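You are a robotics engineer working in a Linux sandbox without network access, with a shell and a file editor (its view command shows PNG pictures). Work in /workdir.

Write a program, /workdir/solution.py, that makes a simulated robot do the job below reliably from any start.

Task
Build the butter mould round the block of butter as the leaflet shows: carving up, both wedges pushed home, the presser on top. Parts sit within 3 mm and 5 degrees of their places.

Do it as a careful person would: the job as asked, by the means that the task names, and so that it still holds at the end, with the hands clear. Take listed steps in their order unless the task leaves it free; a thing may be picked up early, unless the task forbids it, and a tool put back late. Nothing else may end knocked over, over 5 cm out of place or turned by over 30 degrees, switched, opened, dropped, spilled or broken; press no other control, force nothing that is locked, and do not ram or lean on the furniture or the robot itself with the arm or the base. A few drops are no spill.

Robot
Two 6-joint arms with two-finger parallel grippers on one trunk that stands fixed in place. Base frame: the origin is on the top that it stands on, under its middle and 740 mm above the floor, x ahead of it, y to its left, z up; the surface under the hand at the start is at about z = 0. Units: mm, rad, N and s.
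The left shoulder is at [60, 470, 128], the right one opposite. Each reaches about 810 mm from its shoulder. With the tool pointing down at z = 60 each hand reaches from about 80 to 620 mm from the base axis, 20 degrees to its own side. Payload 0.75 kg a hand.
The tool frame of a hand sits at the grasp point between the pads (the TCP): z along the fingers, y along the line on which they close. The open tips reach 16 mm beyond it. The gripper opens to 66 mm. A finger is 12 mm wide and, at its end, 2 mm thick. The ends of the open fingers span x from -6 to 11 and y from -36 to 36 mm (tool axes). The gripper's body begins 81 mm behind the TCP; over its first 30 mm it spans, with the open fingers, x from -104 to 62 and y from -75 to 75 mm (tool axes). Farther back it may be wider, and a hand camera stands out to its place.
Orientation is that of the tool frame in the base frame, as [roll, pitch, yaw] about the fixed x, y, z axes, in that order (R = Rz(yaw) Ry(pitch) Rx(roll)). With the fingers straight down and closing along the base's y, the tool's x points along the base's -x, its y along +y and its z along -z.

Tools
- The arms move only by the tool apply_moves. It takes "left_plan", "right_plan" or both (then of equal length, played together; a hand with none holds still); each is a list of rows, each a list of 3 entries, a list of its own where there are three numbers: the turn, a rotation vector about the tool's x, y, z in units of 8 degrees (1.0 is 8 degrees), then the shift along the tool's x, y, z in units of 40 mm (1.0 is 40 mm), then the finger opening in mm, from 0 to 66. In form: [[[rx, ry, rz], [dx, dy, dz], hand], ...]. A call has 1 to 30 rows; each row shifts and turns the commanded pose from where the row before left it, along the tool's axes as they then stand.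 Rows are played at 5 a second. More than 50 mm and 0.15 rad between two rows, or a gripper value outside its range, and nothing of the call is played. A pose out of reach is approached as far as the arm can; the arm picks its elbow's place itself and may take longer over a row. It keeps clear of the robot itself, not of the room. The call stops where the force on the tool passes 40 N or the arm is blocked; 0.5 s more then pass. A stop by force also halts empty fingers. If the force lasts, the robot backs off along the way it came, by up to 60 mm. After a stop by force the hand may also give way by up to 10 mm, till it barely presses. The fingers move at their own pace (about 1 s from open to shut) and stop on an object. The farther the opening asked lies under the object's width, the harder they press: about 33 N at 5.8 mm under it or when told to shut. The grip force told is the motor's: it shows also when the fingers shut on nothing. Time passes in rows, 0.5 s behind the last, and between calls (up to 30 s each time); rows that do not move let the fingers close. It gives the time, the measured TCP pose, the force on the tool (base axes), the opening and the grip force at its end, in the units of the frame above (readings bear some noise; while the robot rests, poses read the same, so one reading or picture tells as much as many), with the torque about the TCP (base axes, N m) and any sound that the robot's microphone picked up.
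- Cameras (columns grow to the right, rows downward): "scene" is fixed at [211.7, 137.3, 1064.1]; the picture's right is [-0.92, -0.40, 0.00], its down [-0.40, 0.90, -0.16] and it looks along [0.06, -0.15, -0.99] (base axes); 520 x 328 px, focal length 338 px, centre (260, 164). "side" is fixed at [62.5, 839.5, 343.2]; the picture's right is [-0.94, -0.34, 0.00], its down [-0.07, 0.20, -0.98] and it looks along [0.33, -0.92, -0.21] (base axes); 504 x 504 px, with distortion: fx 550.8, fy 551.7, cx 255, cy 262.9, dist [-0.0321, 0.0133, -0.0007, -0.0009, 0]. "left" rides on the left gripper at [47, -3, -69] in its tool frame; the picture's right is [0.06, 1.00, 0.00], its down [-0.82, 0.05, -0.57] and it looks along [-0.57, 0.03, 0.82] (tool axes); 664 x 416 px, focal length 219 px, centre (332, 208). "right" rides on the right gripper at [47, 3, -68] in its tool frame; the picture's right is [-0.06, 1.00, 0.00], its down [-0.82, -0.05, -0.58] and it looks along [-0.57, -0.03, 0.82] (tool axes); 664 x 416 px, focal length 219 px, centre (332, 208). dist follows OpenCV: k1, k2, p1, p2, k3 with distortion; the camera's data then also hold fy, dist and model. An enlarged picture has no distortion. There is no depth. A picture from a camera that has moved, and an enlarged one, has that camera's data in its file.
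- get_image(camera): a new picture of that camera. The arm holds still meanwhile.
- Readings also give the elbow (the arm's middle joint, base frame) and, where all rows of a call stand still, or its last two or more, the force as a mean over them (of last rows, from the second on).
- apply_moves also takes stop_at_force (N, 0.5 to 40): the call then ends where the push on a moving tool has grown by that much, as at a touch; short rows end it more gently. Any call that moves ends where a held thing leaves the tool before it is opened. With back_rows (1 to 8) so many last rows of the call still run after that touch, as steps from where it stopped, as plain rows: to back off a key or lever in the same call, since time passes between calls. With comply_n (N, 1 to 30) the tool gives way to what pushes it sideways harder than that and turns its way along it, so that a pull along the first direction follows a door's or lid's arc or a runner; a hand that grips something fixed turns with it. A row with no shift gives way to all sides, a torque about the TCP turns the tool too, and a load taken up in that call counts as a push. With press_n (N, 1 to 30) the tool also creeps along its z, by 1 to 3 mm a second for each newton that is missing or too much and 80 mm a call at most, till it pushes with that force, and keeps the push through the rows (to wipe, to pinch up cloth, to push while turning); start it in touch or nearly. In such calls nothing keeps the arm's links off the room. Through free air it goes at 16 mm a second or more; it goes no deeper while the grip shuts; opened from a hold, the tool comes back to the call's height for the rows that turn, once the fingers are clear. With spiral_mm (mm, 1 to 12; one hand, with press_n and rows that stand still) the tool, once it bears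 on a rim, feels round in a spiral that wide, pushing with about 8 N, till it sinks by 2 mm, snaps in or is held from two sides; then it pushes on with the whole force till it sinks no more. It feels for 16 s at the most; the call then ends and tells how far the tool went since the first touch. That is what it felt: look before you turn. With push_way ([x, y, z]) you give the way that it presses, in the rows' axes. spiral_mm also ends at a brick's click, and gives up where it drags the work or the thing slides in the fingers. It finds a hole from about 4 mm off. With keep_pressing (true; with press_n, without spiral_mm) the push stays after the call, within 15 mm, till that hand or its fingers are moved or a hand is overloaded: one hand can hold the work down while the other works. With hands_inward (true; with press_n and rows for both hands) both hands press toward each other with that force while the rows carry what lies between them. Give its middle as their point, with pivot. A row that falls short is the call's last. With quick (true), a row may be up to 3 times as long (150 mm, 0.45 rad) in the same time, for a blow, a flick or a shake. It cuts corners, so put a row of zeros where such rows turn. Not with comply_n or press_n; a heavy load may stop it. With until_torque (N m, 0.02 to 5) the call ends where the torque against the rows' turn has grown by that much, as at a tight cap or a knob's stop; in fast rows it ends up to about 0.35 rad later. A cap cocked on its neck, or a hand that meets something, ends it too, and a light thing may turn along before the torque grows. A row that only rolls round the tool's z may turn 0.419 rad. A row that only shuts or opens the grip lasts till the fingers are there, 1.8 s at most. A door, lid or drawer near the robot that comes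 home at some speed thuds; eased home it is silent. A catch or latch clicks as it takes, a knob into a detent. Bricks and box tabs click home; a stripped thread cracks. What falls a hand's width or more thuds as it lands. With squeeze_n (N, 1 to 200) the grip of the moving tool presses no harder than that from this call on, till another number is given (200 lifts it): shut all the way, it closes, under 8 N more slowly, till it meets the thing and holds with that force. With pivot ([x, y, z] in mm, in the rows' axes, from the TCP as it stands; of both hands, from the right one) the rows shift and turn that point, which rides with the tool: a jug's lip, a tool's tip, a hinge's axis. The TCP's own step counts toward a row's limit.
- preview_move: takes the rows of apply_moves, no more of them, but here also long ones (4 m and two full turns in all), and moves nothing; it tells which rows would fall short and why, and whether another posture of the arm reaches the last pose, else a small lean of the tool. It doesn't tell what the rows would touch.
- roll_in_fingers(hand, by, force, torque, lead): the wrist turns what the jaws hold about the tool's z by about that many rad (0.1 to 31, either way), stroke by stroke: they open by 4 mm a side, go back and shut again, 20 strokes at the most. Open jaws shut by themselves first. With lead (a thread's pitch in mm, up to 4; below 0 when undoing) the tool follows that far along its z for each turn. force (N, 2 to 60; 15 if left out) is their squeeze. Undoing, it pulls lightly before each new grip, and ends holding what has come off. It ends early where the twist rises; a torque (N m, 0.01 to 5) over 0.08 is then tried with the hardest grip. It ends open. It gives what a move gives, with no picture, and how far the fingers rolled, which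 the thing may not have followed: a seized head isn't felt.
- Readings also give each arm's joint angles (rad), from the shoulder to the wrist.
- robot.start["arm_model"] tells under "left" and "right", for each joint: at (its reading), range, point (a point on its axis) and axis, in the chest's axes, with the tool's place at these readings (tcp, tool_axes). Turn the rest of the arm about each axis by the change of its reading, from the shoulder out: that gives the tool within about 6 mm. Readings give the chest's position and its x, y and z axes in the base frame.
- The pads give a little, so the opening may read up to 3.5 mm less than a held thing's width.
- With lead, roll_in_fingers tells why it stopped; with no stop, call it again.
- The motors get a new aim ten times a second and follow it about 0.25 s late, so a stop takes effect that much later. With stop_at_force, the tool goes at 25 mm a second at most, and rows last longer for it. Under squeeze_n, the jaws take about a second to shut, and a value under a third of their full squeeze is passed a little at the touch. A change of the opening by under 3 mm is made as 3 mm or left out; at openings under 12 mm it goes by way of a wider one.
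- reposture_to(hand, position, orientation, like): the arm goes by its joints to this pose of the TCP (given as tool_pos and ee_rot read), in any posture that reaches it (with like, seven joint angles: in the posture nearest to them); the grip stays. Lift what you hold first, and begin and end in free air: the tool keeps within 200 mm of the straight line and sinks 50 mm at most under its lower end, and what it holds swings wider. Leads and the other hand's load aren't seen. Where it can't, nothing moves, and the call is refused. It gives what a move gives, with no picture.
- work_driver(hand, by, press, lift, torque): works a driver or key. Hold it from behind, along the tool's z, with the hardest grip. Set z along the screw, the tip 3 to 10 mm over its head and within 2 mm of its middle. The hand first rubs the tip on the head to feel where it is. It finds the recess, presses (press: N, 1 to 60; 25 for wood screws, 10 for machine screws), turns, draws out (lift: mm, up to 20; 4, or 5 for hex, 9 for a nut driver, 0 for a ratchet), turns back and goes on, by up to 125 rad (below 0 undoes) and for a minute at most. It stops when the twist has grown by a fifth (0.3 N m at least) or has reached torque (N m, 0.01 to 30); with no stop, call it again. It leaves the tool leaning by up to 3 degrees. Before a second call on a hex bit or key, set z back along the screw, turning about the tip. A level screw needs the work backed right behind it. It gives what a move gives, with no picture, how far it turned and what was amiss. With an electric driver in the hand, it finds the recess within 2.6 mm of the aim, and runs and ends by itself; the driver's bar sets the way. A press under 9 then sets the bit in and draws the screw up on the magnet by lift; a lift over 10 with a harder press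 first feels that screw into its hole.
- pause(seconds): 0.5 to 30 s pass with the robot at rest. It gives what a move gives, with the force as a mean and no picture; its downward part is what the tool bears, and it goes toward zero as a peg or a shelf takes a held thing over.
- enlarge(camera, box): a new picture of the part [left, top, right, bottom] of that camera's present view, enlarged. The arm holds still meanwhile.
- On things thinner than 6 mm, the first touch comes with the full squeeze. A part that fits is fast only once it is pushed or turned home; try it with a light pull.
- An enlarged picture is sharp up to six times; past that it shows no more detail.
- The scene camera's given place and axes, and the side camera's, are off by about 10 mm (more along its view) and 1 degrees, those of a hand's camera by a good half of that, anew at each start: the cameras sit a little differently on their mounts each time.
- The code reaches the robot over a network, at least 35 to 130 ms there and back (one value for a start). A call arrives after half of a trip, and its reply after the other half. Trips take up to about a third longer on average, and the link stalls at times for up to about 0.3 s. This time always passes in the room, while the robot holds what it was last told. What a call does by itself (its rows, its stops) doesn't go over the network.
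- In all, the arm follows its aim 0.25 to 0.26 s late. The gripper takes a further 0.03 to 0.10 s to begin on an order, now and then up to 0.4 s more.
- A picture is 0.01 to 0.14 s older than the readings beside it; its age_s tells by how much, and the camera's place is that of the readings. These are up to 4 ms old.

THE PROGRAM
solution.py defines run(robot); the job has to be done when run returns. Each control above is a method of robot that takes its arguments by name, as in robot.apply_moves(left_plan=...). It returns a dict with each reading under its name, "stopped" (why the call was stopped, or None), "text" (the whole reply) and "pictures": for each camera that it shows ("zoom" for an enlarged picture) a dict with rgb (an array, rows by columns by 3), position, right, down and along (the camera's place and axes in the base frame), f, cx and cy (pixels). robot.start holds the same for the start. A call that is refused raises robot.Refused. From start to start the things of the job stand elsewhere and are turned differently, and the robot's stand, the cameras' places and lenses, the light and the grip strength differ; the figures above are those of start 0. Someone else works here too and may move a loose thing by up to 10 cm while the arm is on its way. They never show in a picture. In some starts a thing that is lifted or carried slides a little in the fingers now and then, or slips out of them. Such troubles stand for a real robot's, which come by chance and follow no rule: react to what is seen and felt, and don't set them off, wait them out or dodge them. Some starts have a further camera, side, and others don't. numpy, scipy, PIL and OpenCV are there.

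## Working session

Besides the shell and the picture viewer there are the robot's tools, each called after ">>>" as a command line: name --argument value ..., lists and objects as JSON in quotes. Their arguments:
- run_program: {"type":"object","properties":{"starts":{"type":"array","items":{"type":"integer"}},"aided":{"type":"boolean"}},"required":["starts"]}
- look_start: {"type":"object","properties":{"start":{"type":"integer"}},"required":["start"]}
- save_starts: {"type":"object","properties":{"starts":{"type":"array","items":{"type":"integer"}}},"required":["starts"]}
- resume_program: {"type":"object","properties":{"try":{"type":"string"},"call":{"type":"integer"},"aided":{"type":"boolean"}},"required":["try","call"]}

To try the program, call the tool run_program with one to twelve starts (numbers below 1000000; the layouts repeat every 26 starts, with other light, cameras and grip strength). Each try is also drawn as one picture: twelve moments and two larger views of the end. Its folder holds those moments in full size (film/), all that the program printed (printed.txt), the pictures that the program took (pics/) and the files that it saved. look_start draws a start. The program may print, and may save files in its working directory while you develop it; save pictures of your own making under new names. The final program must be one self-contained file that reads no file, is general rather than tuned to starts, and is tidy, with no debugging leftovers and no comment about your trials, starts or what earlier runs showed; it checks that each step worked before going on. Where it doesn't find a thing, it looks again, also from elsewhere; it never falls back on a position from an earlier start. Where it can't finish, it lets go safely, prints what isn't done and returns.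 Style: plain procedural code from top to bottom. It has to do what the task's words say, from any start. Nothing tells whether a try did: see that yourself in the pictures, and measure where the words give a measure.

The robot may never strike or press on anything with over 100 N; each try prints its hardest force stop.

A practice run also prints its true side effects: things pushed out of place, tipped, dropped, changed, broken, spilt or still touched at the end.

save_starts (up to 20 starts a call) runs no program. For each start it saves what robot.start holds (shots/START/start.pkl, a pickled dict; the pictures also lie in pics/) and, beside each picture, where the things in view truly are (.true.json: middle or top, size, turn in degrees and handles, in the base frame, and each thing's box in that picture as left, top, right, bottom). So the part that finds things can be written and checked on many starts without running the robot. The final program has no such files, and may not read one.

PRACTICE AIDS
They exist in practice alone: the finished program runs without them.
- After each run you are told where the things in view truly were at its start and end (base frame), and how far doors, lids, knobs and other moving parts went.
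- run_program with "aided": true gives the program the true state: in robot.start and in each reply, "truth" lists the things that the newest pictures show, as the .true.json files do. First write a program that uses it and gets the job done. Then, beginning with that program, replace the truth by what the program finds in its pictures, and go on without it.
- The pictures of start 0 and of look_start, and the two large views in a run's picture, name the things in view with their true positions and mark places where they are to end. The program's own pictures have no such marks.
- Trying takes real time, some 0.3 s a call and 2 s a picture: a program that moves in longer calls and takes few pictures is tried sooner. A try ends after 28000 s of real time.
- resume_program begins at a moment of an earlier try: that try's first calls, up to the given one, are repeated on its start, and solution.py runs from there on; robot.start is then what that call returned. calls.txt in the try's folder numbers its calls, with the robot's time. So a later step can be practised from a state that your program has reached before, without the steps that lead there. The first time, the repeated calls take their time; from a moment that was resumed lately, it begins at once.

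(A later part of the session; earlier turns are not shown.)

```bash
cd /workdir && cat src/50_look.py src/60_survey.py
```

```text
# ---------------------------------------------------------------- looking

# Leeways: the likely size of shifts along x, y, z and of turns about them.
HAND_LEEWAY = (5, 5, 5, 0.03, 0.03, 0.03)
GRIP_LEEWAY = (2, 0.5, 2, 0.025, 0.04, 0.015)
LOOSE = (2, 2, 2, 0.03, 0.02, 0.03)
# The play of a part in its rack or in the mould.
PLAY = {
    'plate': (0.4, 0.4, 0.1, 0.002, 0.002, 0.008), 'butter': (2, 2, 1, 0.01, 0.01, 0.03),
    'side board': (0.3, 0.3, 0.1, 0.02, 0.001, 0.002), 'end board': (0.4, 0.4, 0.1, 0.01, 0.01, 0.01),
    'wedge': (0.7, 1.5, 1, 0.04, 0.02, 0.03), 'tie bar': (0.7, 0.7, 0.2, 0.01, 0.003, 0.01),
    'presser': (1, 1, 1, 0.01, 0.01, 0.01),
}


def leeway(name, mm):
    """How far a thing on the table may be from where it is thought to be. The butter may rest on its slab's rim."""
    return (mm, mm, 3, 0.07, 0.04, mm / 80) if name == 'butter' else (mm, mm, 0.05, 0.001, 0.001, mm / 80)


def camera_pose(picture):
    u, _, v = np.linalg.svd(np.transpose([picture['right'], picture['down'], picture['along']]))
    return frame(u @ v, picture['position'])


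def view_of(camera, picture):
    return dict(camera=camera + ' camera', rgb=np.asarray(picture['rgb'], np.float32), f=picture['f'],
                centre=np.array([picture['cx'], picture['cy']]))


def zoom_box(whole, points, margin):
    """The part of a camera's whole view that holds these points, with a margin in mm round them."""
    size = np.array(whole['rgb'].shape[1::-1])
    pixels, depth = project(whole, points)
    border = margin * whole['f'] / np.maximum(depth, 30)[:, None] + 3
    low, high = np.clip((pixels - border).min(0), 0, size), np.clip((pixels + border).max(0), 0, size)
    half = size * np.clip(max((high - low) / size), 1 / 6, 1) / 2
    middle = np.clip((low + high) / 2, half, size - half)
    return np.r_[middle - half, middle + half].round().astype(int).tolist()


def take(camera, points=None, margin=0):
    """A new picture, enlarged round the points if there are any."""
    robot = LINK['robot']
    if points is None:
        picture = robot.get_image(camera=camera)['pictures'][camera]
    else:
        box = zoom_box(view_of(camera, robot.start['pictures'][camera]), points, margin)
        picture = robot.enlarge(camera=camera, box=box)['pictures']['zoom']
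    if camera in HANDS:
        ARM[camera]['read'] = camera_pose(picture) @ inv(ARM[camera]['mount'])
        NODES[camera]['pose'] = true_pose(camera, ARM[camera]['read'])
    return view_of(camera, picture)


def wake(robot):
    """Read the start, and find out from the fingers how each hand's camera sits."""
    LINK['robot'] = robot
    note(robot.start)
    put('scene camera', None, camera_pose(robot.start['pictures']['scene']))
    for hand in HANDS:
        arm, camera = ARM[hand], hand + ' camera'
        arm['aim'] = arm['q']
        arm['mount'] = inv(arm['read']) @ camera_pose(robot.start['pictures'][hand])
        put(camera, hand, arm['mount'])
        tips = carry(world(hand), np.array([[0, y, z] for y in (-45, 45) for z in (16, -20)]))
        sights = [(take(hand, tips, 15), [hand + ' finger 1', hand + ' finger 2'])]
        motion = best_motion(sights, world(hand), steps_grid(x=(14, 1.4), y=(14, 1.4), z=(14, 2)), 1.1)
        move_node(camera, inv(motion) @ world(camera))
        fit(sights, {camera: (5, 5, 5, 0.006, 0.006, 0.006)}, (8, 5, 3, 2, 1.5, 1), {camera: arm['mount']})


def lock_on(hand, view, names, doubt):
    """Shift the hand's supposed pose so that the things roughly match its picture."""
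    points = corners_of(names)
    middle, eye = points.mean(0), world(hand + ' camera')
    way = (middle - eye[:3, 3]) / norm(middle - eye[:3, 3])
    side = np.cross(eye[:3, 1], way)
    pivot = frame(np.c_[side / norm(side), np.cross(way, side) / norm(side), way], middle)
    for extent in (doubt, doubt / 4):
        turn = min(extent / 300, 0.1)
        steps = steps_grid(x=(extent, extent / 7), y=(extent, extent / 7), z=(extent / 2, extent / 2),
                           rz=(turn, turn / 3))
        move_node(hand, inv(best_motion([(view, names)], pivot, steps, extent / 10 + 0.3)) @ world(hand))


def find_slip(sights, hand):
    """Shift the supposed place of a hand's load between its fingers so that it matches the pictures."""
    grip, sights = hand + ' grip', [(view, [ARM[hand]['load']]) for view, _ in sights]
    for extent in (10, 2.5):
        steps = steps_grid(x=(extent, extent / 5), z=(extent, extent / 5), ry=(extent / 40, extent / 280))
        move_node(grip, best_motion(sights, world(grip), steps, extent / 8) @ world(grip))


def base_of(name):
    """The thing on the table, or the hand, that carries this one."""
    while NODES[name]['parent'] is not None:
        name = NODES[name]['parent']
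    return name


def look(hands, name, doubt, also=None):
    """Fit the hands, a thing and what carries it to new pictures from these hands' cameras.

    doubt is how far off, in mm, the hands may be; also names a further thing to fit.
    Returns whether the pictures show it all as expected.
    """
    base = base_of(name)
    names = list(dict.fromkeys(things(base) + (things(also) if also else [])))
    free, expected = {}, {}
    for each in names:
        if NODES[each]['parent'] is None:
            free[each] = leeway(each, max(doubt / 4, 1))
        elif base_of(each) in HANDS:
            free[NODES[each]['parent']] = GRIP_LEEWAY
        elif each == name and base == 'bed':
            free[each] = LOOSE
        else:
            free[each], expected[each] = PLAY[kind(each)], NODES[each]['home']
    free |= {hand: HAND_LEEWAY for hand in hands}
    points = corners_of(names)
    if base in HANDS and base not in hands:
        names += [base + ' finger 1', base + ' finger 2']
    sights = [(take(hand, points, doubt + 8), names) for hand in hands]
    before = {node: NODES[node]['pose'] for node in free}
    best = (0, before)
    for attempt, scale in enumerate((1, 0.5, 1.5)):
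        set_poses(before)
        if attempt or doubt > 5:
            for hand, (view, _) in zip(hands, sights):
                lock_on(hand, view, things(also or base), max(doubt, 10) * scale)
        if attempt and base in HANDS:
            find_slip(sights, base)
        share = fit(sights, free, expected=before | expected)
        score = min(share[name] + 0.1, *[view['share'] for view, _ in sights])
        if score > best[0]:
            best = (score, {node: NODES[node]['pose'] for node in free})
        if score > 0.68:
            break
    set_poses(best[1] if best[0] > 0.45 else before)
    for hand in hands:
        learn_bias(hand)
    return best[0] > 0.45


# ---------------------------------------------------------------- finding the things on the table

CELL = 4
SPOTS = np.stack(np.meshgrid(np.arange(-40, 860, CELL), np.arange(-780, 780, CELL), [TABLE_TOP],
                             indexing='ij'), -1)[:, :, 0]
# How far the tints of a stuff may stray in light and shade.
STRAY = np.array([0.33, 0.085, 0.035])
NOWHERE = shift(z=-2000) @ rot_z(-np.pi / 2)
PARKED = np.array([-0.1, -0.6, 1.8, 0, 2.0, 0])
OVERVIEWS = [np.array([swing, *bends, 0, 2.05, 0]) for swing, *bends in (
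    (0.7, -0.25, 1.35), (0.3, -0.6, 1.8), (0.3, 0.15, 0.95), (1.1, -0.25, 1.35), (-0.4, -0.25, 1.35), (0.8, 0.15, 0.95))]
STOCK = {
    'leaflet': {}, 'bed': {},
    'long rack': {'side board 1': shift(y=-26, z=8), 'side board 2': shift(y=26, z=8)},
    'short rack': {'end board 1': shift(y=-26, z=8), 'end board 2': shift(y=26, z=8)},
    'wedge rack': {'wedge 1': shift(x=-31, z=8), 'wedge 2': shift(x=31, z=8)},
    'butter': {}, 'plate': {}, 'presser': {}, 'tie bar 1': {}, 'tie bar 2': {},
}


def panorama(camera, count):
    """A camera's whole view, made of count x count enlarged pictures."""
    whole = take(camera)
    size = np.array(whole['rgb'].shape[1::-1])
    view = dict(whole, f=whole['f'] * count, centre=whole['centre'] * count,
                rgb=cv2.resize(whole['rgb'], None, fx=count, fy=count))
    for corner in np.array(list(itertools.product(range(count), repeat=2))):
        box = np.r_[np.floor(size * corner / count), np.ceil(size * (corner + 1) / count)].astype(int).tolist()
        tile = view_of(camera, LINK['robot'].enlarge(camera=camera, box=box)['pictures']['zoom'])
        scale = view['f'] / tile['f']
        warp = np.c_[scale * np.eye(2), view['centre'] - 0.5 - scale * (tile['centre'] - 0.5)]
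        cv2.warpAffine(tile['rgb'], warp, view['rgb'].shape[1::-1], view['rgb'], borderMode=cv2.BORDER_TRANSPARENT)
    return view


def tints_at(view, points):
    pixels = (project(view, points)[0] - 0.5).astype(np.float32)
    return np.log(cv2.remap(cv2.GaussianBlur(view['rgb'], (0, 0), 1), pixels, None, cv2.INTER_LINEAR) + 6) @ TINTS.T


def stuff_map(view):
    """For each spot and each stuff: from -1 (not that) to 1 (that), 0 where nothing can be told."""
    pixels, depth = project(view, SPOTS)
    seen, tints = inside(view, pixels) & (depth > 50), tints_at(view, SPOTS)
    table = np.median(tints[seen & (tints[..., 1] < np.percentile(tints[seen, 1], 30))], 0)
    usual = (LOG_COLOUR - LOG_COLOUR[0]) @ TINTS.T + table
    likeness = dict(zip(STUFFS, np.exp(-0.25 * np.sum(((tints - usual[:, None, None]) / STRAY) ** 2, -1))))
    bare = cv2.erode((seen & (likeness['table'] > 0.5)).astype(np.uint8), np.ones((7, 7)))
    if bare.any():
        seen &= cv2.dilate(cv2.fillConvexPoly(bare, cv2.convexHull(cv2.findNonZero(bare)), 1), np.ones((9, 9))) > 0
    likeness['walnut'] += likeness['hole']
    likeness['table'] += likeness['white'] / 2
    likeness['hole'] = likeness['pin'] = 0 * bare
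    share = np.stack([likeness[stuff] for stuff in STUFFS], -1)
    share /= np.maximum(share.max(-1, keepdims=True), 0.1)
    return (2 * share - 1) * (seen * (1 - share[..., STUFFS.index('black')]))[..., None]


def footprint(view, name):
    """The spots that a thing covers as this camera sees it, with their stuffs, and the spots just round them."""
    names, eye = things(name), world(view['camera'])[:3, 3]
    corners = corners_of(names)
    shadow = eye + (corners - eye) * np.minimum(eye[2] / np.maximum(eye[2] - corners[:, 2:], 1), 4)
    cells = (shadow - SPOTS[0, 0])[:, :2] / CELL
    low, high = (cells.min(0) - 4).astype(int), (cells.max(0) + 5).astype(int)
    cells = np.mgrid[low[0]:high[0], low[1]:high[1]].reshape(2, -1).T
    stuff = cast(view, project(view, SPOTS[0, 0] + CELL * np.c_[cells, 0 * cells[:, 0]])[0], names)[2]
    away = cv2.distanceTransform((stuff == 0).reshape(high - low).astype(np.uint8), cv2.DIST_L2, 3).ravel()
    return cells[stuff > 0], stuff[stuff > 0], cells[(away > 1.2) & (away < 3.5)]


def map_values(odds, cells, stuff):
    return odds[np.clip(cells[..., 0], 0, odds.shape[0] - 1), np.clip(cells[..., 1], 0, odds.shape[1] - 1), stuff]


def slide(view, odds, name, pose, extent):
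    """Shift a thing from this pose to where its colours match best. Returns the match and the new pose."""
    move_node(name, pose)
    cells, stuff, round_it = footprint(view, name)
    if not len(cells):
        return -1, pose
    step = 1 + len(cells) // 300
    shifts = np.mgrid[-extent:extent + 1, -extent:extent + 1].reshape(2, -1, 1).transpose(1, 2, 0)
    match = (map_values(odds, cells[::step] + shifts, stuff[::step]).mean(1)
             + map_values(odds, round_it[::1 + len(round_it) // 200] + shifts, 0).mean(1)) / 2
    return match.max(), shift(*CELL * shifts[match.argmax(), 0]) @ pose


def likely_poses(view, odds, name, former):
    """The poses on the table at which a thing's colours match, best first, each with its match."""
    solids, box = [solid for each in things(name) for solid in NODES[each]['solids']], BOXES[kind(name)][0]
    size = np.sqrt((box[1] - box[0]) * (box[3] - box[2])) / CELL
    heat = odds[..., list({STUFFS.index(solid['stuff']) for solid in solids})].max(-1)
    heat = cv2.GaussianBlur(np.maximum(heat, 0), (0, 0), size / 3)
    peaks = np.argwhere((heat == cv2.dilate(heat, np.ones((int(size), int(size))))) & (heat > 0.2))
    eye, height = world(view['camera'])[:3, 3], max(box[5] for box in BOXES[kind(name)]) / 2
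    turns = heading(former) + np.radians(range(-30, 31, 15) if name == 'leaflet' else range(-90, 90, 15))
    found = []
    for peak in sorted(peaks.tolist(), key=lambda cell: -heat[tuple(cell)])[:7]:
        spot = SPOTS[tuple(peak)] + (eye - SPOTS[tuple(peak)]) * height / eye[2]
        poses, extent = [shift(*spot[:2]) @ rot_z(turn) for turn in turns], int(size / 2) + 2
        for turn in (0.13, 0.06, 0.03, 0.015, 0):
            match, pose = max((slide(view, odds, name, pose, extent) for pose in poses), key=lambda pair: pair[0])
            poses, extent = [pose @ rot_z(sign * turn) for sign in (-1, 0, 1)], 4
        found.append((match, pose))
    return sorted(found, key=lambda pair: -pair[0])


def is_carved(view, name):
    """Whether both ends of a plate's top are patterned."""
    spots = np.stack(np.meshgrid(np.arange(22, 46), np.arange(-16, 17), [15]), -1)[:, :, 0]
    return min(tints_at(view, carry(world(name), spots * (sign, 1, 1)))[..., 0].std() for sign in (-1, 1)) > 0.1


def see_grooves(view, board):
    """Turn a side board's model round if the notches of its grooves show on its other face."""
    spots = np.array([[[x + step, y, 85] for x in (-65, 65) for step in (-2, 0, 2)] for y in (-3.5, 3.5)])
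    notched, plain = tints_at(view, carry(world(board), spots))[..., 0].mean(1)
    if notched > plain:
        NODES[board].update({key: NODES[board][key] @ HALF_TURN for key in ('pose', 'home')})


def is_there(view, name):
    """Whether a picture shows a thing at or very near the place where it is thought to be."""
    former = world(name)
    share = fit([(view, things(name))], {name: leeway(name, 4)})['all']
    move_node(name, former)
    return share > 0.6


def search(view, wanted):
    """Look for these things in a picture of the table. Returns the ones that it does not show well."""
    odds = stuff_map(view)
    former = {name: world(name) for name in wanted}
    for name in wanted:
        move_node(name, NOWHERE)
    missing = []
    for name in wanted:
        unexplained = cast(view, project(view, SPOTS.reshape(-1, 3))[0])[2].reshape(SPOTS.shape[:2]) == 0
        best = (0.7 if name == 'leaflet' else 1.15, NOWHERE)
        for match, pose in likely_poses(view, odds * unexplained[..., None], name, former[name])[:3]:
            move_node(name, pose)
            if match + 0.9 < best[0] or name in ('plate', 'presser') and is_carved(view, name) != (name == 'plate'):
                continue
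            share = fit([(view, things(name))], {name: leeway(name, 6)}, (8, 6, 4, 2.5, 1.5))['all']
            if match + share > best[0]:
                best = (match + share, world(name))
        move_node(name, best[1])
        if best[1] is NOWHERE:
            missing.append(name)
        for board in things(name):
            if kind(board) == 'side board' and name == 'long rack' and name not in missing:
                see_grooves(view, board)
    for name in missing:
        move_node(name, former[name])
    return missing


def align_cameras(scene, views):
    """Make the scene camera and the hands agree on where the things are."""
    names = [name for name in things() if world(name)[2, 3] > -10]
    free = {name: leeway(name, 30) for name in names if NODES[name]['parent'] is None}
    free |= {hand: (4, 4, 6, 0.04, 0.04, 0.04) for hand in views} | {'scene camera': (10, 10, 20, 0.017, 0.017, 0.017)}
    expected = {hand: ARM[hand]['read'] for hand in views}
    expected['scene camera'] = camera_pose(LINK['robot'].start['pictures']['scene'])
    sights = [(scene, names)]
    for hand, view in views.items():
        for doubt in (70, 15):
            lock_on(hand, view, names, doubt)
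        if fit([(view, names)], {hand: (20, 20, 20, 0.1, 0.1, 0.1)}, (12, 8, 6, 4, 2.5))['all'] > 0.4:
            sights.append((view, names))
        else:
            move_node(hand, true_pose(hand, ARM[hand]['read']))
            expected[hand] = world(hand)
    fit(sights, free, (6, 4, 2.5, 1.5), expected)
    for hand in views:
        learn_bias(hand)


def park(hand):
    if abs(ARM[hand]['q'] - PARKED).max() > 0.1:
        travel(hand, PARKED)


def survey(needed, first=False):
    """Bring the picture of the table up to date, looking from more places till the needed things are found."""
    for hand in HANDS:
        park(hand)
    scene = panorama('scene', 3)
    loose = [name for name in things() if NODES[name]['parent'] is None]
    wanted = [name for name in loose if first or not is_there(scene, name)]
    wanted = search(scene, wanted)
    for posture in OVERVIEWS:
        if not first and not set(wanted) & set(needed):
            break
        views = {}
        for hand in HANDS:
            if not ARM[hand]['load']:
                set_fingers(hand, 66)
                travel(hand, posture)
                views[hand] = panorama(hand, 2)
        align_cameras(scene, views)
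        for view in views.values():
            wanted = search(view, wanted)
        first = False
    if set(wanted) & set(needed):
        raise Trouble('cannot find the ' + ', the '.join(kind(name) for name in wanted if name in needed))
```

```bash
cd /workdir && cat src/70_plan.py src/80_work.py dev/dbg.py dev/off.py dev/p1.py
```

```text
# ---------------------------------------------------------------- how the parts go together

PAD = shift(3.5, 0, 13)
# For each kind of part, in the leaflet's order:
#   seats    its places on the bed
#   hover    the height over the seat at which it is clear of the whole mould
#   entry    heights over the seat at which it is lined up on its way down
#   slack    how well it has to be lined up
#   press    how far below its seat the hand aims
#   grips    (places along it, heights, turns of the jaws, width between them)
#   lift     how far it goes straight up when it is taken
#   squeeze  the grip force
PARTS = {
    'plate': dict(seats=[shift(z=18)], hover=58, entry=(11,), slack=1.2, press=3, lift=25, squeeze=200,
                  grips=[((0, 15, 30, 42), (8,), (0,), 58)]),
    'butter': dict(seats=[shift(z=33)], hover=45, entry=(5,), slack=1.4, press=0.5, lift=25, squeeze=5.5,
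                   grips=[((0, 6, 12), (34, 22), (0,), 53)]),
    'side board': dict(seats=[turn @ shift(y=36, z=12) for turn in (np.eye(4), HALF_TURN)], hover=105, entry=(70, 10),
                       slack=1.6, press=3, lift=35, squeeze=200, grips=[((0, 22, 44), (72,), (0,), 12)]),
    'end board': dict(seats=[shift(x=x, z=18) @ rot_z(np.pi / 2) for x in (-65, 65)], hover=110, entry=(83,),
                      slack=1.5, press=3, lift=35, squeeze=200, grips=[((0, 11, 22), (68,), (0,), 10)]),
    'wedge': dict(seats=[turn @ shift(y=45, z=19) @ rot_x(-0.058) for turn in (np.eye(4), HALF_TURN)], hover=100,
                  entry=(83, 49), slack=1.8, press=3, lift=45, squeeze=200,
                  grips=[((0,), (87,), (0,), 13), ((0,), (87,), (90,), 24)]),
    'tie bar': dict(seats=[shift(x=x, z=97) @ rot_z(np.pi / 2) for x in (-80.3, 80.3)], hover=42, entry=(23,),
                    slack=1.2, press=3, lift=25, squeeze=200, grips=[((0, 10, 20), (8,), (0,), 16)]),
    'presser': dict(seats=[shift(z=77)], hover=55, entry=(23,), slack=0.8, press=0, lift=25, squeeze=200,
                    grips=[((0,), (47,), (0, 45, 90, 135), 32)]),
}
# The parts that are known to sit right, each with its seat.
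SEATED = {}


def ways_round(part, seat):
    """A side board has its grooves inward; every other part fits both ways round."""
    return [seat] if kind(part) == 'side board' else [seat, seat @ HALF_TURN]


def grasps(part):
    """The ways to hold a part, with the tool's pose in the part's axes, the most natural first."""
    found = []
    for places, heights, turns, width in PARTS[kind(part)]['grips']:
        places = sorted({sign * place for place in places for sign in (-1, 1)})
        for place, height, turn, flip, lean in itertools.product(places, heights, turns, (0, 180), range(-50, 51, 10)):
            pose = shift(x=place, z=height) @ rot_z(np.radians(turn + flip)) @ rot_y(np.radians(lean))
            cost = (lean / 35) ** 2 + (place / (10 if part == 'butter' else 45)) ** 2 + (heights[0] - height) / 20
            found.append(dict(pose=pose @ rot_x(np.pi) @ inv(PAD), width=width, cost=cost))
    return sorted(found, key=lambda grasp: grasp['cost'])


def opening_for(grasp, room):
    return min(66, grasp['width'] + 2 * room)


def strain(hand, tools, opening, boxes):
    """How awkward these tool poses are for the arm: near its limits or near things. Infinite if impossible."""
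    path = [reach(hand, tool) for tool in tools]
    if any(q is None for q in path) or np.ptp(path, axis=0).max() > 1.2:
        return np.inf
    stretch = min(q[2] for q in path)
    limit = min(np.minimum(JOINT_HIGH - q, q - JOINT_LOW).min() for q in path)
    if stretch < 0.5 or limit < 0.07:
        return np.inf
    room = min(clearance(hand, path, jaw_points(opening), boxes, False).min() + 2,
               clearance(hand, path, BODY_POINTS, boxes).min() - 8)
    if room < 4:
        return np.inf
    return (max(0, 12 - room) / 8) ** 2 + (max(0, 0.95 - stretch) / 0.35) ** 2 + (max(0, 0.2 - limit) / 0.15) ** 2


def backed(tool, distance):
    return tool @ shift(z=-distance)


def in_hand(hand):
    return inv(world(hand)) @ world(ARM[hand]['load'])


def lift_for(part):
    return PARTS[kind(part)]['hover' if rides_on(part, 'bed') else 'lift']


def takings(hand, part):
    """The grasps with which this hand can take a part, or the one with which it has it, each with its cost."""
    if base_of(part) in HANDS:
        held = base_of(part) == hand
        return [dict(pose=inv(in_hand(hand)), width=ARM[hand]['width'], cost=0)] if held else []
    boxes, found = surroundings(hand, (), False), []
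    for grasp in grasps(part):
        tool = world(part) @ grasp['pose']
        tools = [tool, backed(tool, 25), backed(tool, 55), shift(z=lift_for(part)) @ tool]
        found.append(dict(grasp, cost=grasp['cost'] + strain(hand, tools, opening_for(grasp, room_for(part)), boxes)))
    return sorted((grasp for grasp in found if grasp['cost'] < np.inf), key=lambda grasp: grasp['cost'])


def room_for(part):
    """How far each jaw stays from a part while the hand comes for it."""
    return 5 if rides_on(part, 'bed') else 11


def seatings(hand, part, seats, choices, limit):
    """The ways for this hand to bring a part to one of the seats, as plans, the cheapest first."""
    boxes, found = surroundings(hand, [part], False), []
    hover = PARTS[kind(part)]['hover']
    for grasp in choices:
        if len(found) >= limit and grasp['cost'] > found[limit - 1]['cost']:
            break
        for seat in (way for seat in seats for way in ways_round(part, seat)):
            tool = world('bed') @ seat @ grasp['pose']
            tools = [tool, backed(tool, 30), shift(z=hover / 2) @ tool, shift(z=hover) @ tool]
            cost = grasp['cost'] + strain(hand, tools, opening_for(grasp, 4), boxes)
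            if cost < np.inf:
                found.append(dict(cost=cost, part=part, hand=hand, grasp=grasp, seat=seat))
        found.sort(key=lambda plan: plan['cost'])
    return found[:limit]


def hands_apart(giving, taking):
    """The room between two hands that hold the same part."""
    boxes = hand_boxes(giving['pose'], giving['width'])
    tools = [backed(taking['pose'], distance) for distance in (0, 20, 45)]
    jaws = distance_to(boxes, np.array([carry(tool, jaw_points(taking['width'])) for tool in tools]))
    bodies = distance_to(boxes, np.array([carry(tool, BODY_POINTS) for tool in tools]))
    return min(jaws.min(), bodies.min() - 15)


def plan_meeting(giver, part, giving, taking):
    """The best pose in the air for a part to change hands, or None."""
    taker, best = OTHER[giver], (2, None)
    boxes = surroundings(giver, [part], False)
    for x, y, z, turn in itertools.product((200, 300), (0, -90, 90), (110, 170), np.radians(range(0, 360, 30))):
        pose = shift(x, y, z) @ rot_z(turn)
        tool = pose @ giving['pose']
        cost = z / 400 + strain(giver, [tool, backed(tool, 45)], 40, boxes)
        if cost < best[0] and distance_to(boxes, thing_points(part, pose)[None])[0] > 40:
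            others = boxes + arm_boxes(giver, reach(giver, tool))
            cost += strain(taker, [pose @ backed(taking['pose'], distance) for distance in (0, 55)], 66, others)
            if cost < best[0]:
                best = (cost, pose)
    return best[1]


def plan_carry(parts, seats):
    """The best way to bring one of these parts to one of these seats: with one hand, or from hand to hand."""
    choices = {(hand, part): takings(hand, part) for hand in HANDS for part in parts}
    plans = [plan for (hand, part), found in choices.items() for plan in seatings(hand, part, seats, found, 1)]
    if not plans or min(plan['cost'] for plan in plans) > 5:
        for (giver, part), found in choices.items():
            endings = seatings(OTHER[giver], part, seats, grasps(part), 80) if found else []
            pairs = sorted(itertools.product(found, endings), key=lambda pair: pair[0]['cost'] + pair[1]['cost'])
            pairs = (pair for pair in pairs if hands_apart(pair[0], pair[1]['grasp']) > 5)
            for giving, ending in itertools.islice(pairs, 8):
                meeting = plan_meeting(giver, part, giving, ending['grasp'])
                if meeting is not None:
                    cost = giving['cost'] + ending['cost'] + 2
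                    plans.append(dict(ending, cost=cost, giving=giving, meeting=meeting))
                    break
    if not plans:
        raise Trouble(f'neither hand can bring the {kind(parts[0])} to its place')
    return min(plans, key=lambda plan: plan['cost'])


def lookouts(hand, target, boxes):
    """Postures from which a hand's camera sees a point, at most two from each side."""
    for bearing in np.radians(range(0, 360, 20)):
        for rise in np.radians((30, 48)):
            for distance, lean in itertools.product((250, 310, 380), np.radians((20, 5, 40))):
                facing = shift(*target) @ rot_z(bearing)
                eye = carry(facing, distance * np.array([np.cos(rise), 0, np.sin(rise)]))
                tool = frame((facing @ rot_y(lean) @ rot_x(np.pi))[:3, :3], eye)
                q = reach(hand, tool @ shift(*-NODES[hand + ' camera']['pose'][:3, 3]))
                if q is not None and q[2] > 0.6 and clearance(hand, [q], hand_points(66), boxes)[0] > 35:
                    yield q
                    break


def blind_view(hand, points):
    """What an enlarged picture of these points would be like, without taking it."""
    view = view_of(hand, LINK['robot'].start['pictures'][hand])
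    box = zoom_box(view, points, 8)
    scale = view['rgb'].shape[1] / (box[2] - box[0])
    return dict(view, f=view['f'] * scale, centre=(view['centre'] - box[:2]) * scale)


def plan_lookout(hand, part, seat, in_hand):
    """The posture from which the other hand best sees the part go into its seat, or None."""
    helper, entry = OTHER[hand], PARTS[kind(part)]['entry']
    kept = {name: dict(node) for name, node in NODES.items()}
    boxes = surroundings(helper, [part], False)
    for height in (PARTS[kind(part)]['hover'] + 10, 0, entry[-1]):
        tool = shift(z=height) @ world('bed') @ seat @ inv(in_hand)
        boxes += hand_boxes(tool, 40) + [(tool @ in_hand, BOXES[kind(part)][0])]
        if reach(hand, tool) is not None:
            boxes += arm_boxes(hand, reach(hand, tool))
    move_node(hand, tool)
    attach(part, None, tool @ in_hand)
    names = [name for name in things('bed') if name != part] + [part]
    points = corners_of(names)

    def knowledge(each):
        view = blind_view(each, points)
        marks = edge_marks(view, names, 12)
        slopes = sensitivity(view, marks, [part, hand, helper])
        return slopes.T * np.where(norm(marks['change'], axis=1) > 0.2, 1, 0.2) @ slopes

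    known = knowledge(hand) + np.diag(np.tile(1 / np.array(HAND_LEEWAY) ** 2, 3))
    best = (np.inf, None)
    for q in lookouts(helper, (tool @ in_hand)[:3, 3] * (0.5, 0.5, 1) + world('bed')[:3, 3] / 2, boxes):
        move_node(helper, true_pose(helper, tool_at(helper, q)))
        doubt = np.diag(inv(known + knowledge(helper)))[:6] @ np.array([1, 1, 1, 50, 50, 50]) ** 2
        if doubt < best[0]:
            best = (doubt, q)
    NODES.update(kept)
    return best[1]


# ---------------------------------------------------------------- the work

def travel_to(hand, tool):
    q = reach(hand, tool)
    if q is None:
        raise Trouble(f'the {hand} hand cannot reach that far')
    travel(hand, q)


def settle(hand):
    drive(hand, [ARM[hand]['aim']] * 2)


def holds(hand):
    return -4.5 < ARM[hand]['gap'] - ARM[hand]['width'] < 2


def let_go(hand):
    """Open the jaws a little and draw the hand back."""
    ARM[hand]['load'] = None
    set_fingers(hand, min(66, ARM[hand]['width'] + 8), squeeze_n=200)
    settle(hand)
    push_to(hand, backed(world(hand), 30), 6)


def take_hold(hand, part, grasp):
    """Bring the hand to a part, looking as it comes, and shut the jaws on it."""
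    arm = ARM[hand]
    set_fingers(hand, opening_for(grasp, room_for(part)))
    travel_to(hand, backed(world(part) @ grasp['pose'], 55))
    for doubt, distance in ((25, 22), (4, 7), (4, 0)):
        if not look([hand], part, doubt):
            raise Trouble(f'the {kind(part)} is not where it was')
        go_to(hand, backed(world(part) @ grasp['pose'], distance))
    arm['width'] = grasp['width']
    set_fingers(hand, 0, squeeze_n=PARTS[kind(part)]['squeeze'])
    settle(hand)
    if not holds(hand):
        let_go(hand)
        raise Trouble(f'the {hand} hand did not get hold of the {kind(part)}')
    miss = to_steps(inv(PAD) @ inv(world(hand)) @ world(part) @ grasp['pose'] @ PAD)
    put(hand + ' grip', hand, PAD)
    attach(part, hand + ' grip', world(hand + ' grip') @ from_steps(miss * (1, 0, 1, 0.5, 1, 0))
           @ inv(grasp['pose'] @ PAD))
    arm['load'] = part


def pick_up(hand, part, grasp):
    lift = lift_for(part)
    park(OTHER[hand])
    take_hold(hand, part, grasp)
    push_to(hand, shift(z=lift) @ aimed(hand), 5)


def hand_over(taker, part, grasp, meeting):
    giver = OTHER[taker]
    park(taker)
    travel_to(giver, meeting @ inv(in_hand(giver)))
    take_hold(taker, part, grasp)
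    let_go(giver)
    park(giver)


def misfit(part, place):
    """How far the corners of a part's foot are from a place on the bed: sideways and upward, at most."""
    foot = foot_of(part)
    error = carry(inv(world('bed')) @ world(part), foot) - carry(place, foot)
    return norm(error[:, :2], axis=1).max(), abs(error[:, 2]).max()


def over_seat(seat, height):
    """The place so high over a seat. Above the boards it follows the way that they lean."""
    boards = [name for name in SEATED if kind(name) == 'side board']
    sway = np.zeros(3)
    if len(boards) == 2 and seat[2, 3] + height > 90:
        sway = np.mean([((NODES[name]['pose'] - NODES[name]['home']) @ (0, 0, 85, 1))[:3] for name in boards], 0)
    return shift(*sway[:2]) @ seat @ shift(z=height)


def tool_for(hand, place):
    return world('bed') @ place @ inv(in_hand(hand))


def watch(hands, part, doubt=0):
    if not look(hands, part, doubt, 'bed'):
        raise Trouble(f'the {kind(part)} and the mould do not look as expected')


def line_up(hand, hands, part, seat, height):
    slack = PARTS[kind(part)]['slack']
    for _ in range(5):
        go_to(hand, tool_for(hand, over_seat(seat, height)), 6, 0.8 * slack)
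        watch(hands, part)
        sideways, upward = misfit(part, over_seat(seat, height))
        if sideways < slack and upward < 2.5:
            return


def lower(hand, goal):
    """Push the load down to a goal in short stages. Returns False where something holds it up."""
    for stage in between(aimed(hand), goal, 10, 1):
        if push_to(hand, stage, 3) or world(hand)[2, 3] - stage[2, 3] > 4.5:
            return False
    return True


def wiggle(hand, part):
    """Feel round with a light push, so that a part that rests on a rim finds its way in."""
    centre = world(part)
    tool = inv(centre) @ shift(z=-4) @ world(hand)
    path = []
    for angle in np.linspace(0, 4 * np.pi, 20):
        radius = 3.5 * np.sin(angle / 4) ** 0.5
        path.append(reach(hand, centre @ shift(radius * np.cos(angle), radius * np.sin(angle))
                          @ rot_z(0.006 * radius * np.sin(1.5 * angle)) @ tool))
    drive(hand, [q for q in path if q is not None])


def sits(part, seat):
    sideways, upward = misfit(part, seat)
    return sideways < 3 and upward < 2.3


def set_in(hand, part, seat):
    """Carry the part to the mould and lower it into its seat while the other hand watches."""
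    helper, how = OTHER[hand], PARTS[kind(part)]
    lookout = plan_lookout(hand, part, seat, in_hand(hand))
    hands = [hand]
    if lookout is not None:
        set_fingers(helper, 66)
        travel(helper, lookout)
        hands.append(helper)
    travel_to(hand, tool_for(hand, over_seat(seat, how['hover'])))
    watch(hands, part, 25)
    for attempt in range(5):
        for height in how['entry'][-1 if attempt else 0:]:
            line_up(hand, hands, part, seat, height)
        if not lower(hand, tool_for(hand, over_seat(seat, -how['press']))):
            wiggle(hand, part)
            lower(hand, tool_for(hand, over_seat(seat, -how['press'])))
        watch(hands, part)
        if sits(part, seat):
            break
        push_to(hand, shift(z=3) @ world(hand), 3)
    else:
        raise Trouble(f'the {kind(part)} does not go into its place')
    if kind(part) == 'wedge':
        push_home(hand, hands, part, seat)
    attach(part, 'bed')
    NODES[part]['home'] = seat
    let_go(hand)
    watch(hands, part)
    if not sits(part, seat):
        raise Trouble(f'the {kind(part)} does not sit right')
    SEATED[part] = seat


def push_home(hand, hands, wedge, seat):
    for depth in (6, 10, 14):
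        push_to(hand, shift(z=-4) @ aimed(hand), 2)
        settle(hand)
        watch(hands, wedge)
        misfit(wedge, seat)
        print('   force', ARM[hand]['force'], (world(hand) - aimed(hand))[:3, 3])
    push_to(hand, world(hand), 3)


def bring(sort):
    """Bring one more part of this kind to its seat."""
    parts = [name for name in NODES if kind(name) == sort and name not in SEATED]
    parts = [name for name in parts if base_of(name) in HANDS + ('bed',)] or parts
    seats = [seat for seat in PARTS[sort]['seats']
             if all(norm(seat[:3, 3] - taken[:3, 3]) > 1 for taken in SEATED.values())]
    plan = plan_carry(parts, seats)
    hand, part = plan['hand'], plan['part']
    if base_of(part) not in HANDS:
        pick_up(OTHER[hand] if 'giving' in plan else hand, part, plan.get('giving', plan['grasp']))
    if 'giving' in plan:
        hand_over(hand, part, plan['grasp'], plan['meeting'])
    set_in(hand, part, plan['seat'])


def run(robot):
    wake(robot)
    for name, contents in STOCK.items():
        put(name, None, NOWHERE)
        for part, pose in contents.items():
            put(part, name, pose)
    survey([name for name in STOCK if name != 'leaflet'], True)
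    for sort, how in PARTS.items():
        for _ in how['seats']:
            bring(sort)
    for hand in HANDS:
        park(hand)


# ---- development only
import pickle as _pickle, time as _time
np.set_printoptions(precision=1, suppress=True, linewidth=200)
_N=[0]; VERB=[1]; _CALL=[0]; _REC=[]; _PICS=[]; _LAST=[None]
def dump(sights, tag, k=1.5):
    ims=[]
    for view,names in sights:
        m=view.get('marks') or edge_marks(view,names)
        im=cv2.resize(np.clip(view['rgb'][...,::-1]*1.2,0,255).astype(np.uint8),None,fx=k,fy=k,interpolation=cv2.INTER_CUBIC)
        if len(m['node']):
            for i,p in enumerate(project(view,marks_in_world(m))[0]):
                good='good' not in m or m['good'][i]
                cv2.circle(im,(int((p[0]*k-0.5)*16),int((p[1]*k-0.5)*16)),18,(0,255,0) if good else (0,0,255),-1,cv2.LINE_AA,4)
        ims.append(im)
    H=max(i.shape[0] for i in ims)
    cv2.imwrite(f'd{_N[0]:03d}{tag}.jpg',np.hstack([np.pad(i,((0,H-i.shape[0]),(0,0),(0,0))) for i in ims]))
def fmt(T):
    s=to_steps(T); return '[%.1f %.1f %.1f|%.1f %.1f %.1f]'%(*s[:3],*np.degrees(s[3:]))
TRUE={'butter mould bed':'bed','carved wheat plate':'plate','block of cold butter':'butter','grooved side board':'side board','end board':'end board','wedge':'wedge','tie bar':'tie bar','presser':'presser','wedge block':'wedge rack','short drying block':'short rack','long drying block':'long rack'}
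def from_truth(truth):
    cnt={}
    for t in truth:
        k=TRUE.get(t['name'])
        if not k: continue
        cnt[k]=cnt.get(k,0)+1
        name=k+' %d'%cnt[k] if k in('side board','end board','wedge','tie bar') else k
        put(name,None,shift(t['centre'][0],t['centre'][1],t['foot_top_z'][0])@rot_z(np.radians(t['yaw']+90*(k in('end board','tie bar')))))
def rack_truth():
    for n in list(NODES):
        r={'side board':'long rack','end board':'short rack','wedge':'wedge rack'}.get(kind(n))
        if r and r in NODES: attach(n,r); NODES[n]['home']=NODES[n]['pose']
def snapshot():
    return dict(nodes={n:{k:v for k,v in d.items() if k!='solids'} for n,d in NODES.items()},ARM={h:dict(ARM[h]) for h in HANDS},SEATED=dict(SEATED),call=_CALL[0])
def restore_state(s):
    NODES.clear(); SEATED.clear(); SEATED.update(s['SEATED'])
    for h in HANDS: ARM[h].clear(); ARM[h].update(s['ARM'][h])
    for n,d in s['nodes'].items():
        put(n,None,None,GRIPPER if n in HANDS else FINGER if n.endswith('finger 1') else mirrored(FINGER,1,-1)[len(FINGER):] if n.endswith('finger 2') else None); NODES[n].update(d)
class _Robot:
    def __init__(s,r): s.r=r; s.start=r.start; s.Refused=r.Refused
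    def __getattr__(s,n):
        def call(**k):
            rep=getattr(s.r,n)(**k); _CALL[0]+=1
            if n in('enlarge','get_image'):
                p=rep['pictures']['zoom' if n=='enlarge' else k['camera']]; _PICS.append({a:b for a,b in p.items() if a!='rgb'})
            for key in rep:
                if 'sound' in key or 'hear' in key: print('  SOUND',_CALL[0],rep[key])
            if rep.get('stopped'): print('  STOP',_CALL[0],rep['stopped'],'|',rep['text'][:200].replace('\n',' '))
            return rep
        return call
_fit=fit; _FITS=[]
def fit(sights,free,*a,**k):
    r=_fit(sights,free,*a,**k); _FITS.append((r,[v['share'] for v,_ in sights])); _LAST[0]=sights; return r
_look=look
def look(hands,name,doubt,also=None):
    snap=snapshot(); n=len(_PICS); _FITS.clear(); r=_look(hands,name,doubt,also)
    if VERB[0]:
        _REC.append(dict(n=_N[0],state=snap,args=(hands,name,doubt,also),pics=_PICS[n:],after=snapshot()))
        print('  look%03d c%d'%(_N[0],_CALL[0]),'' if r else 'FAILED',' / '.join('%.2f v'%f[name]+','.join('%.2f'%x for x in v) for f,v in _FITS),*[h[0]+fmt(ARM[h]['bias']) for h in hands if doubt>5],*['g'+fmt(inv(PAD)@NODES[h+' grip']['pose']) for h in HANDS if ARM[h]['load'] and doubt>5],'go',*_log); _log.clear()
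        dump(_LAST[0],'',1); _N[0]+=1
    return r
_misfit=misfit
def misfit(part,seat):
    r=_misfit(part,seat); print('      misfit %.1f %.1f'%r,fmt(inv(seat)@inv(world('bed'))@world(part))); return r
_push_to=push_to; _log=[]
def push_to(hand,goal,*a,**k):
    r=_push_to(hand,goal,*a,**k); _log.append('%.1f'%apart(world(hand),goal)[0]); return r
_wiggle=wiggle
def wiggle(hand,part):
    print('    WIGGLE',ARM[hand]['force']); _wiggle(hand,part)
_find_route=find_route
def find_route(hand,goal):
    t=_time.time(); r=_find_route(hand,goal)
    if r is None or _time.time()-t>3:
        print('  ROUTE',hand,r and len(r),'%.1fs'%(_time.time()-t)); _pickle.dump((snapshot(),hand,goal),open('route%03d.pkl'%_CALL[0],'wb'))
    return r
_plan_carry=plan_carry
def gfmt(g):
    T=g['pose']@PAD; return 'at%s z%s x%s'%(T[:3,3].round(),T[:3,2].round(2),T[:3,0].round(1))
def plan_carry(parts,seats):
    if VERB[0]: _pickle.dump(snapshot(),open('state%03d.pkl'%_CALL[0],'wb'))
    t=_time.time(); p=_plan_carry(parts,seats)
    print('PLAN c%d'%_CALL[0],p['part'],p['hand'],'%.1f'%p['cost'],gfmt(p['grasp']),*(('FROM',gfmt(p['giving']),fmt(p['meeting'])) if 'giving' in p else ()),'%.0fs'%(_time.time()-t)); return p
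_search=search
def search(view,wanted):
    r=_search(view,wanted)
    if wanted and VERB[0]: print('SEARCH',view['camera'],len(wanted),'missing',r,*[(n,fmt(world(n))) for n in wanted if len(wanted)<5 and n not in r])
    return r
_run=run
def run(robot):
    t=_time.time()
    try: _run(_Robot(robot))
    finally:
        _pickle.dump(_REC,open('looks.pkl','wb')); print('real %.0f s, cpu %.0f s'%(_time.time()-t,_time.process_time()))
# offline helpers: exec the current modules
import glob,pickle,sys,time
exec(open('/workdir/dev/_all.py').read())
def load_survey(s):
    d=pickle.load(open(glob.glob(f'/workdir/runs/015_start{s}/survey.pkl')[0],'rb')); return d
def mosaic(cam,whole,tiles,n):
    v=view_of(cam,whole)
    if not tiles: return v
    v=dict(v,f=v['f']*n,centre=v['centre']*n,rgb=cv2.resize(v['rgb'],None,fx=n,fy=n))
    for t in tiles:
        t=view_of(cam,t); s=v['f']/t['f']; o=v['centre']-0.5-s*(t['centre']-0.5)
        cv2.warpAffine(t['rgb'],np.array([[s,0,o[0]],[0,s,o[1]]]),v['rgb'].shape[1::-1],v['rgb'],borderMode=cv2.BORDER_TRANSPARENT)
    return v
def restore(shot):
    NODES.clear()
    for h in HANDS: ARM[h].update(shot['ARM'][h])
    for n,(p,T) in shot['poses'].items():
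        put(n,p,T,GRIPPER if n in HANDS else FINGER if n.endswith('finger 1') else mirrored(FINGER,1,-1)[len(FINGER):] if n.endswith('finger 2') else None)
STARTS=[0,27,2,29,4,31,6,33,8,35,11,38]
def uniq(truth):
    out=[]
    for t in truth:
        if not any(u['name']==t['name'] and norm(np.array(u['centre'])-t['centre'])<8 for u in out): out.append(t)
    return out
exec(open('dev/off.py').read())
VERB[0]=0
class R: pass
for s in STARTS[int(sys.argv[1])::2]:
    d=load_survey(s); sh=d['shots'][0]; LINK['robot']=R; R.start=d['start']
    restore(sh); SEATED.clear(); move_node('scene camera',pickle.load(open('dev/cal.pkl','rb'))[s,0]); v=mosaic('scene',sh['whole'],sh['tiles'],3)
    for n,ch in STOCK.items():
        put(n,None,NOWHERE)
        for c,T in ch.items(): put(c,n,T)
    if search(v,list(STOCK)): t=[t for t in d['truth'] if 'cold' in t['name']][0]; move_node('butter',shift(*t['centre'][:2],6)@rot_z(np.radians(t['yaw'])))
    pickle.dump(snapshot(),open(f'dev/lay{s}.pkl','wb'))
    print('=====',s)
    for sort,how in PARTS.items():
        for _ in how['seats']:
            parts = [name for name in NODES if kind(name) == sort and name not in SEATED]
            seats = [seat for seat in PARTS[sort]['seats'] if all(norm(seat[:3, 3] - taken[:3, 3]) > 1 for taken in SEATED.values())]
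            try: p=plan_carry(parts,seats)
            except Trouble as e: print('TROUBLE',e); p=dict(part=parts[0],seat=seats[0])
            put(p['part'],'bed',p['seat']); SEATED[p['part']]=p['seat']
```

```bash
cd /workdir && ./build.sh dev/dbg.py && ls runs | tail -20 && cat build.sh mkall.sh
```

```text
1623 solution.py
009_start10
010_start10
011_start10
012_start10
013_start1
013_start34
013_start4
014_start10
015_start0
015_start11
015_start2
015_start27
015_start29
015_start31
015_start33
015_start35
015_start38
015_start4
015_start6
015_start8
#!/bin/bash
# usage: build.sh [extra files appended]
cd /workdir; cat src/*.py "$@" > solution.py; python3 -m py_compile solution.py && wc -l solution.py
#!/bin/bash
cd /workdir; cat src/*.py dev/dbg.py > dev/_all.py
```

View /workdir/start0/pics/000_scene.png

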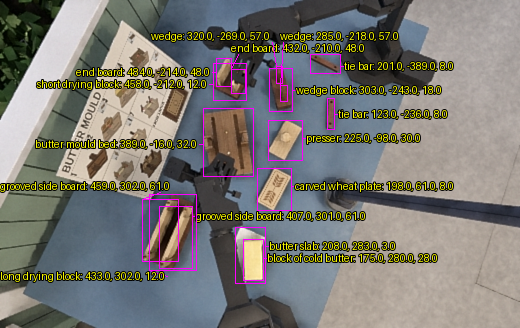

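>>> run_program --starts '[10]' --aided true

```text
start 10: the program crashed; ended at 180 s after 130 calls; force stops 0; side effects: none; picture: runs/016_start10/film.png
truly, at the start (base frame, mm): butter mould bed middle [269.0, 44.0, 32.0], turned -7.0 degrees; carved wheat plate middle [263.0, 202.0, 8.0], turned -21.0 degrees; block of cold butter middle [237.0, 425.0, 28.0], turned -87.0 degrees; grooved side board middle [427.0, 263.0, 61.0], turned -83.0 degrees; grooved side board middle [478.0, 269.0, 61.0], turned -83.0 degrees; end board middle [441.0, -111.0, 48.0], turned -23.0 degrees; end board middle [489.0, -131.0, 48.0], turned -23.0 degrees; wedge middle [341.0, -217.0, 57.0], turned -93.0 degrees; tie bar middle [103.0, -186.0, 8.0], turned -67.0 degrees; wedge middle [338.0, -279.0, 57.0], turned -93.0 degrees; tie bar middle [191.0, -335.0, 8.0], turned -92.0 degrees; presser middle [231.0, -86.0, 30.0], turned 9.0 degrees; long drying block middle [452.0, 266.0, 12.0], turned -83.0 degrees; wedge block middle [339.0, -248.0, 18.0], turned -93.0 degrees; short drying block middle [465.0, -121.0, 12.0], turned -113.0 degrees; butter slab middle [271.0, 417.0, 3.0], turned -68.0 degrees
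truly, at the end (base frame, mm): butter mould bed middle [269.0, 42.0, 32.0], turned -7.0 degrees; carved wheat plate middle [268.0, 43.0, 26.0], turned 174.0 degrees; block of cold butter middle [270.0, 41.0, 55.0], turned 175.0 degrees; grooved side board middle [427.0, 263.0, 61.0], turned -83.0 degrees; grooved side board middle [478.0, 269.0, 61.0], turned -83.0 degrees; end board middle [441.0, -111.0, 48.0], turned -23.0 degrees; end board middle [489.0, -131.0, 48.0], turned -23.0 degrees; wedge middle [341.0, -217.0, 57.0], turned -93.0 degrees; tie bar middle [103.0, -186.0, 8.0], turned -67.0 degrees; wedge middle [338.0, -279.0, 57.0], turned -93.0 degrees; tie bar middle [191.0, -335.0, 8.0], turned -92.0 degrees; presser middle [231.0, -86.0, 30.0], turned 9.0 degrees; short drying block middle [465.0, -121.0, 12.0], turned -113.0 degrees; long drying block middle [452.0, 266.0, 12.0], turned -83.0 degrees; wedge block middle [339.0, -248.0, 18.0], turned -93.0 degrees; leaflet middle [644.0, 39.0, 133.0], turned -88.0 degrees
SEARCH scene camera 10 missing []
PLAN c28 plate left 1.7 at[-30.   0.   8.] z[ 0.2 -0.  -1. ] x[1.  0.  0.2] 2s
  look000 c32  0.96 v0.96 l[-3.3 -4.3 0.7|-2.4 1.1 -2.5] go
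  look001 c34  0.97 v0.97 go 1.2
  look002 c37  0.97 v0.97 go 1.7 0.6
  look003 c48  0.92 v0.96,0.85 l[0.9 -6.3 2.3|-3.4 1.0 -2.1] r[-5.7 7.3 5.5|3.1 0.6 -1.1] g[0.1 0.1 0.1|-0.3 -0.2 0.2] go 0.7 3.5
  look004 c51  0.98 v0.94,0.87 go 0.9
      misfit 1.7 0.9 [0.6 1.4 -0.5|-0.1 0.3 0.2]
  look005 c59  0.98 v0.94,0.88 go 1.4 3.0 3.0 1.1 2.0 3.2
      misfit 3.1 1.3 [-2.4 -1.9 -0.7|-0.2 0.4 0.1]
  look006 c63  0.98 v0.93,0.87 go 1.3 0.4
      misfit 0.8 0.5 [0.5 0.5 0.3|0.1 0.1 -0.1]
    WIGGLE [ 0.4  0.7 14.9]
  look007 c69  0.96 v0.95,0.88 go 4.1 10.8 3.4
      misfit 1.5 1.7 [0.7 -0.4 0.7|0.3 -0.8 0.6]
  look008 c74  0.98 v0.95,0.89 go 3.1
      misfit 1.5 0.3 [0.8 -0.4 -0.2|0.0 0.0 0.6]
PLAN c74 butter left 0.2 at[ 0.  0. 34.] z[ 0. -0. -1.] x[1. 0. 0.] 2s
  look009 c79  0.90 v0.90 l[1.2 -3.9 -1.4|-3.1 0.7 -1.6] go
  look010 c82  0.80 v0.80 go 1.9 1.6
  look011 c87  0.69 v0.69 go 2.2 1.8 2.1 1.2
  look012 c98  0.65 v0.72,0.79 l[-1.8 -2.5 3.5|-3.2 1.4 -1.8] r[-3.0 7.2 6.6|2.9 0.2 -1.2] g[-0.7 0.1 3.3|-0.7 -0.1 -0.0] go 2.1 1.3 3.1
  look013 c106  0.72 v0.68,0.82 go 1.6 3.6 4.0 3.2 2.4 2.4
      misfit 3.0 2.3 [-2.3 1.5 0.8|2.1 0.6 0.3]
  look014 c114  0.62 v0.78,0.78 go 3.7 2.4 2.1 1.8 1.5 1.0
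      misfit 2.0 0.6 [1.5 1.1 0.2|0.5 -0.1 0.1]
  look015 c122  0.68 v0.72,0.80 go 1.7 1.0 1.1 2.0 0.8 1.1
      misfit 0.9 0.7 [-0.7 0.3 -0.4|-0.1 0.2 -0.1]
  look016 c125  0.64 v0.74,0.78 go 2.3
      misfit 1.8 1.7 [-1.1 1.3 1.1|0.2 0.5 0.1]
  look017 c130  0.84 v0.86,0.85 go 3.4
      misfit 2.8 2.5 [-1.2 0.2 -1.6|-1.6 0.2 1.8]
real 170 s, cpu 27 s
Traceback (most recent call last):
  File "solution.py", line 1621, in run
    try: _run(_Robot(robot))
         ~~~~^^^^^^^^^^^^^^^
  File "solution.py", line 1525, in run
    bring(sort)
    ~~~~~^^^^^^
  File "solution.py", line 1513, in bring
    set_in(hand, part, plan['seat'])
    ~~~~~~^^^^^^^^^^^^^^^^^^^^^^^^^^
  File "solution.py", line 1487, in set_in
    raise Trouble(f'the {kind(part)} does not sit right')
<run_path>.Trouble: the butter does not sit right
```

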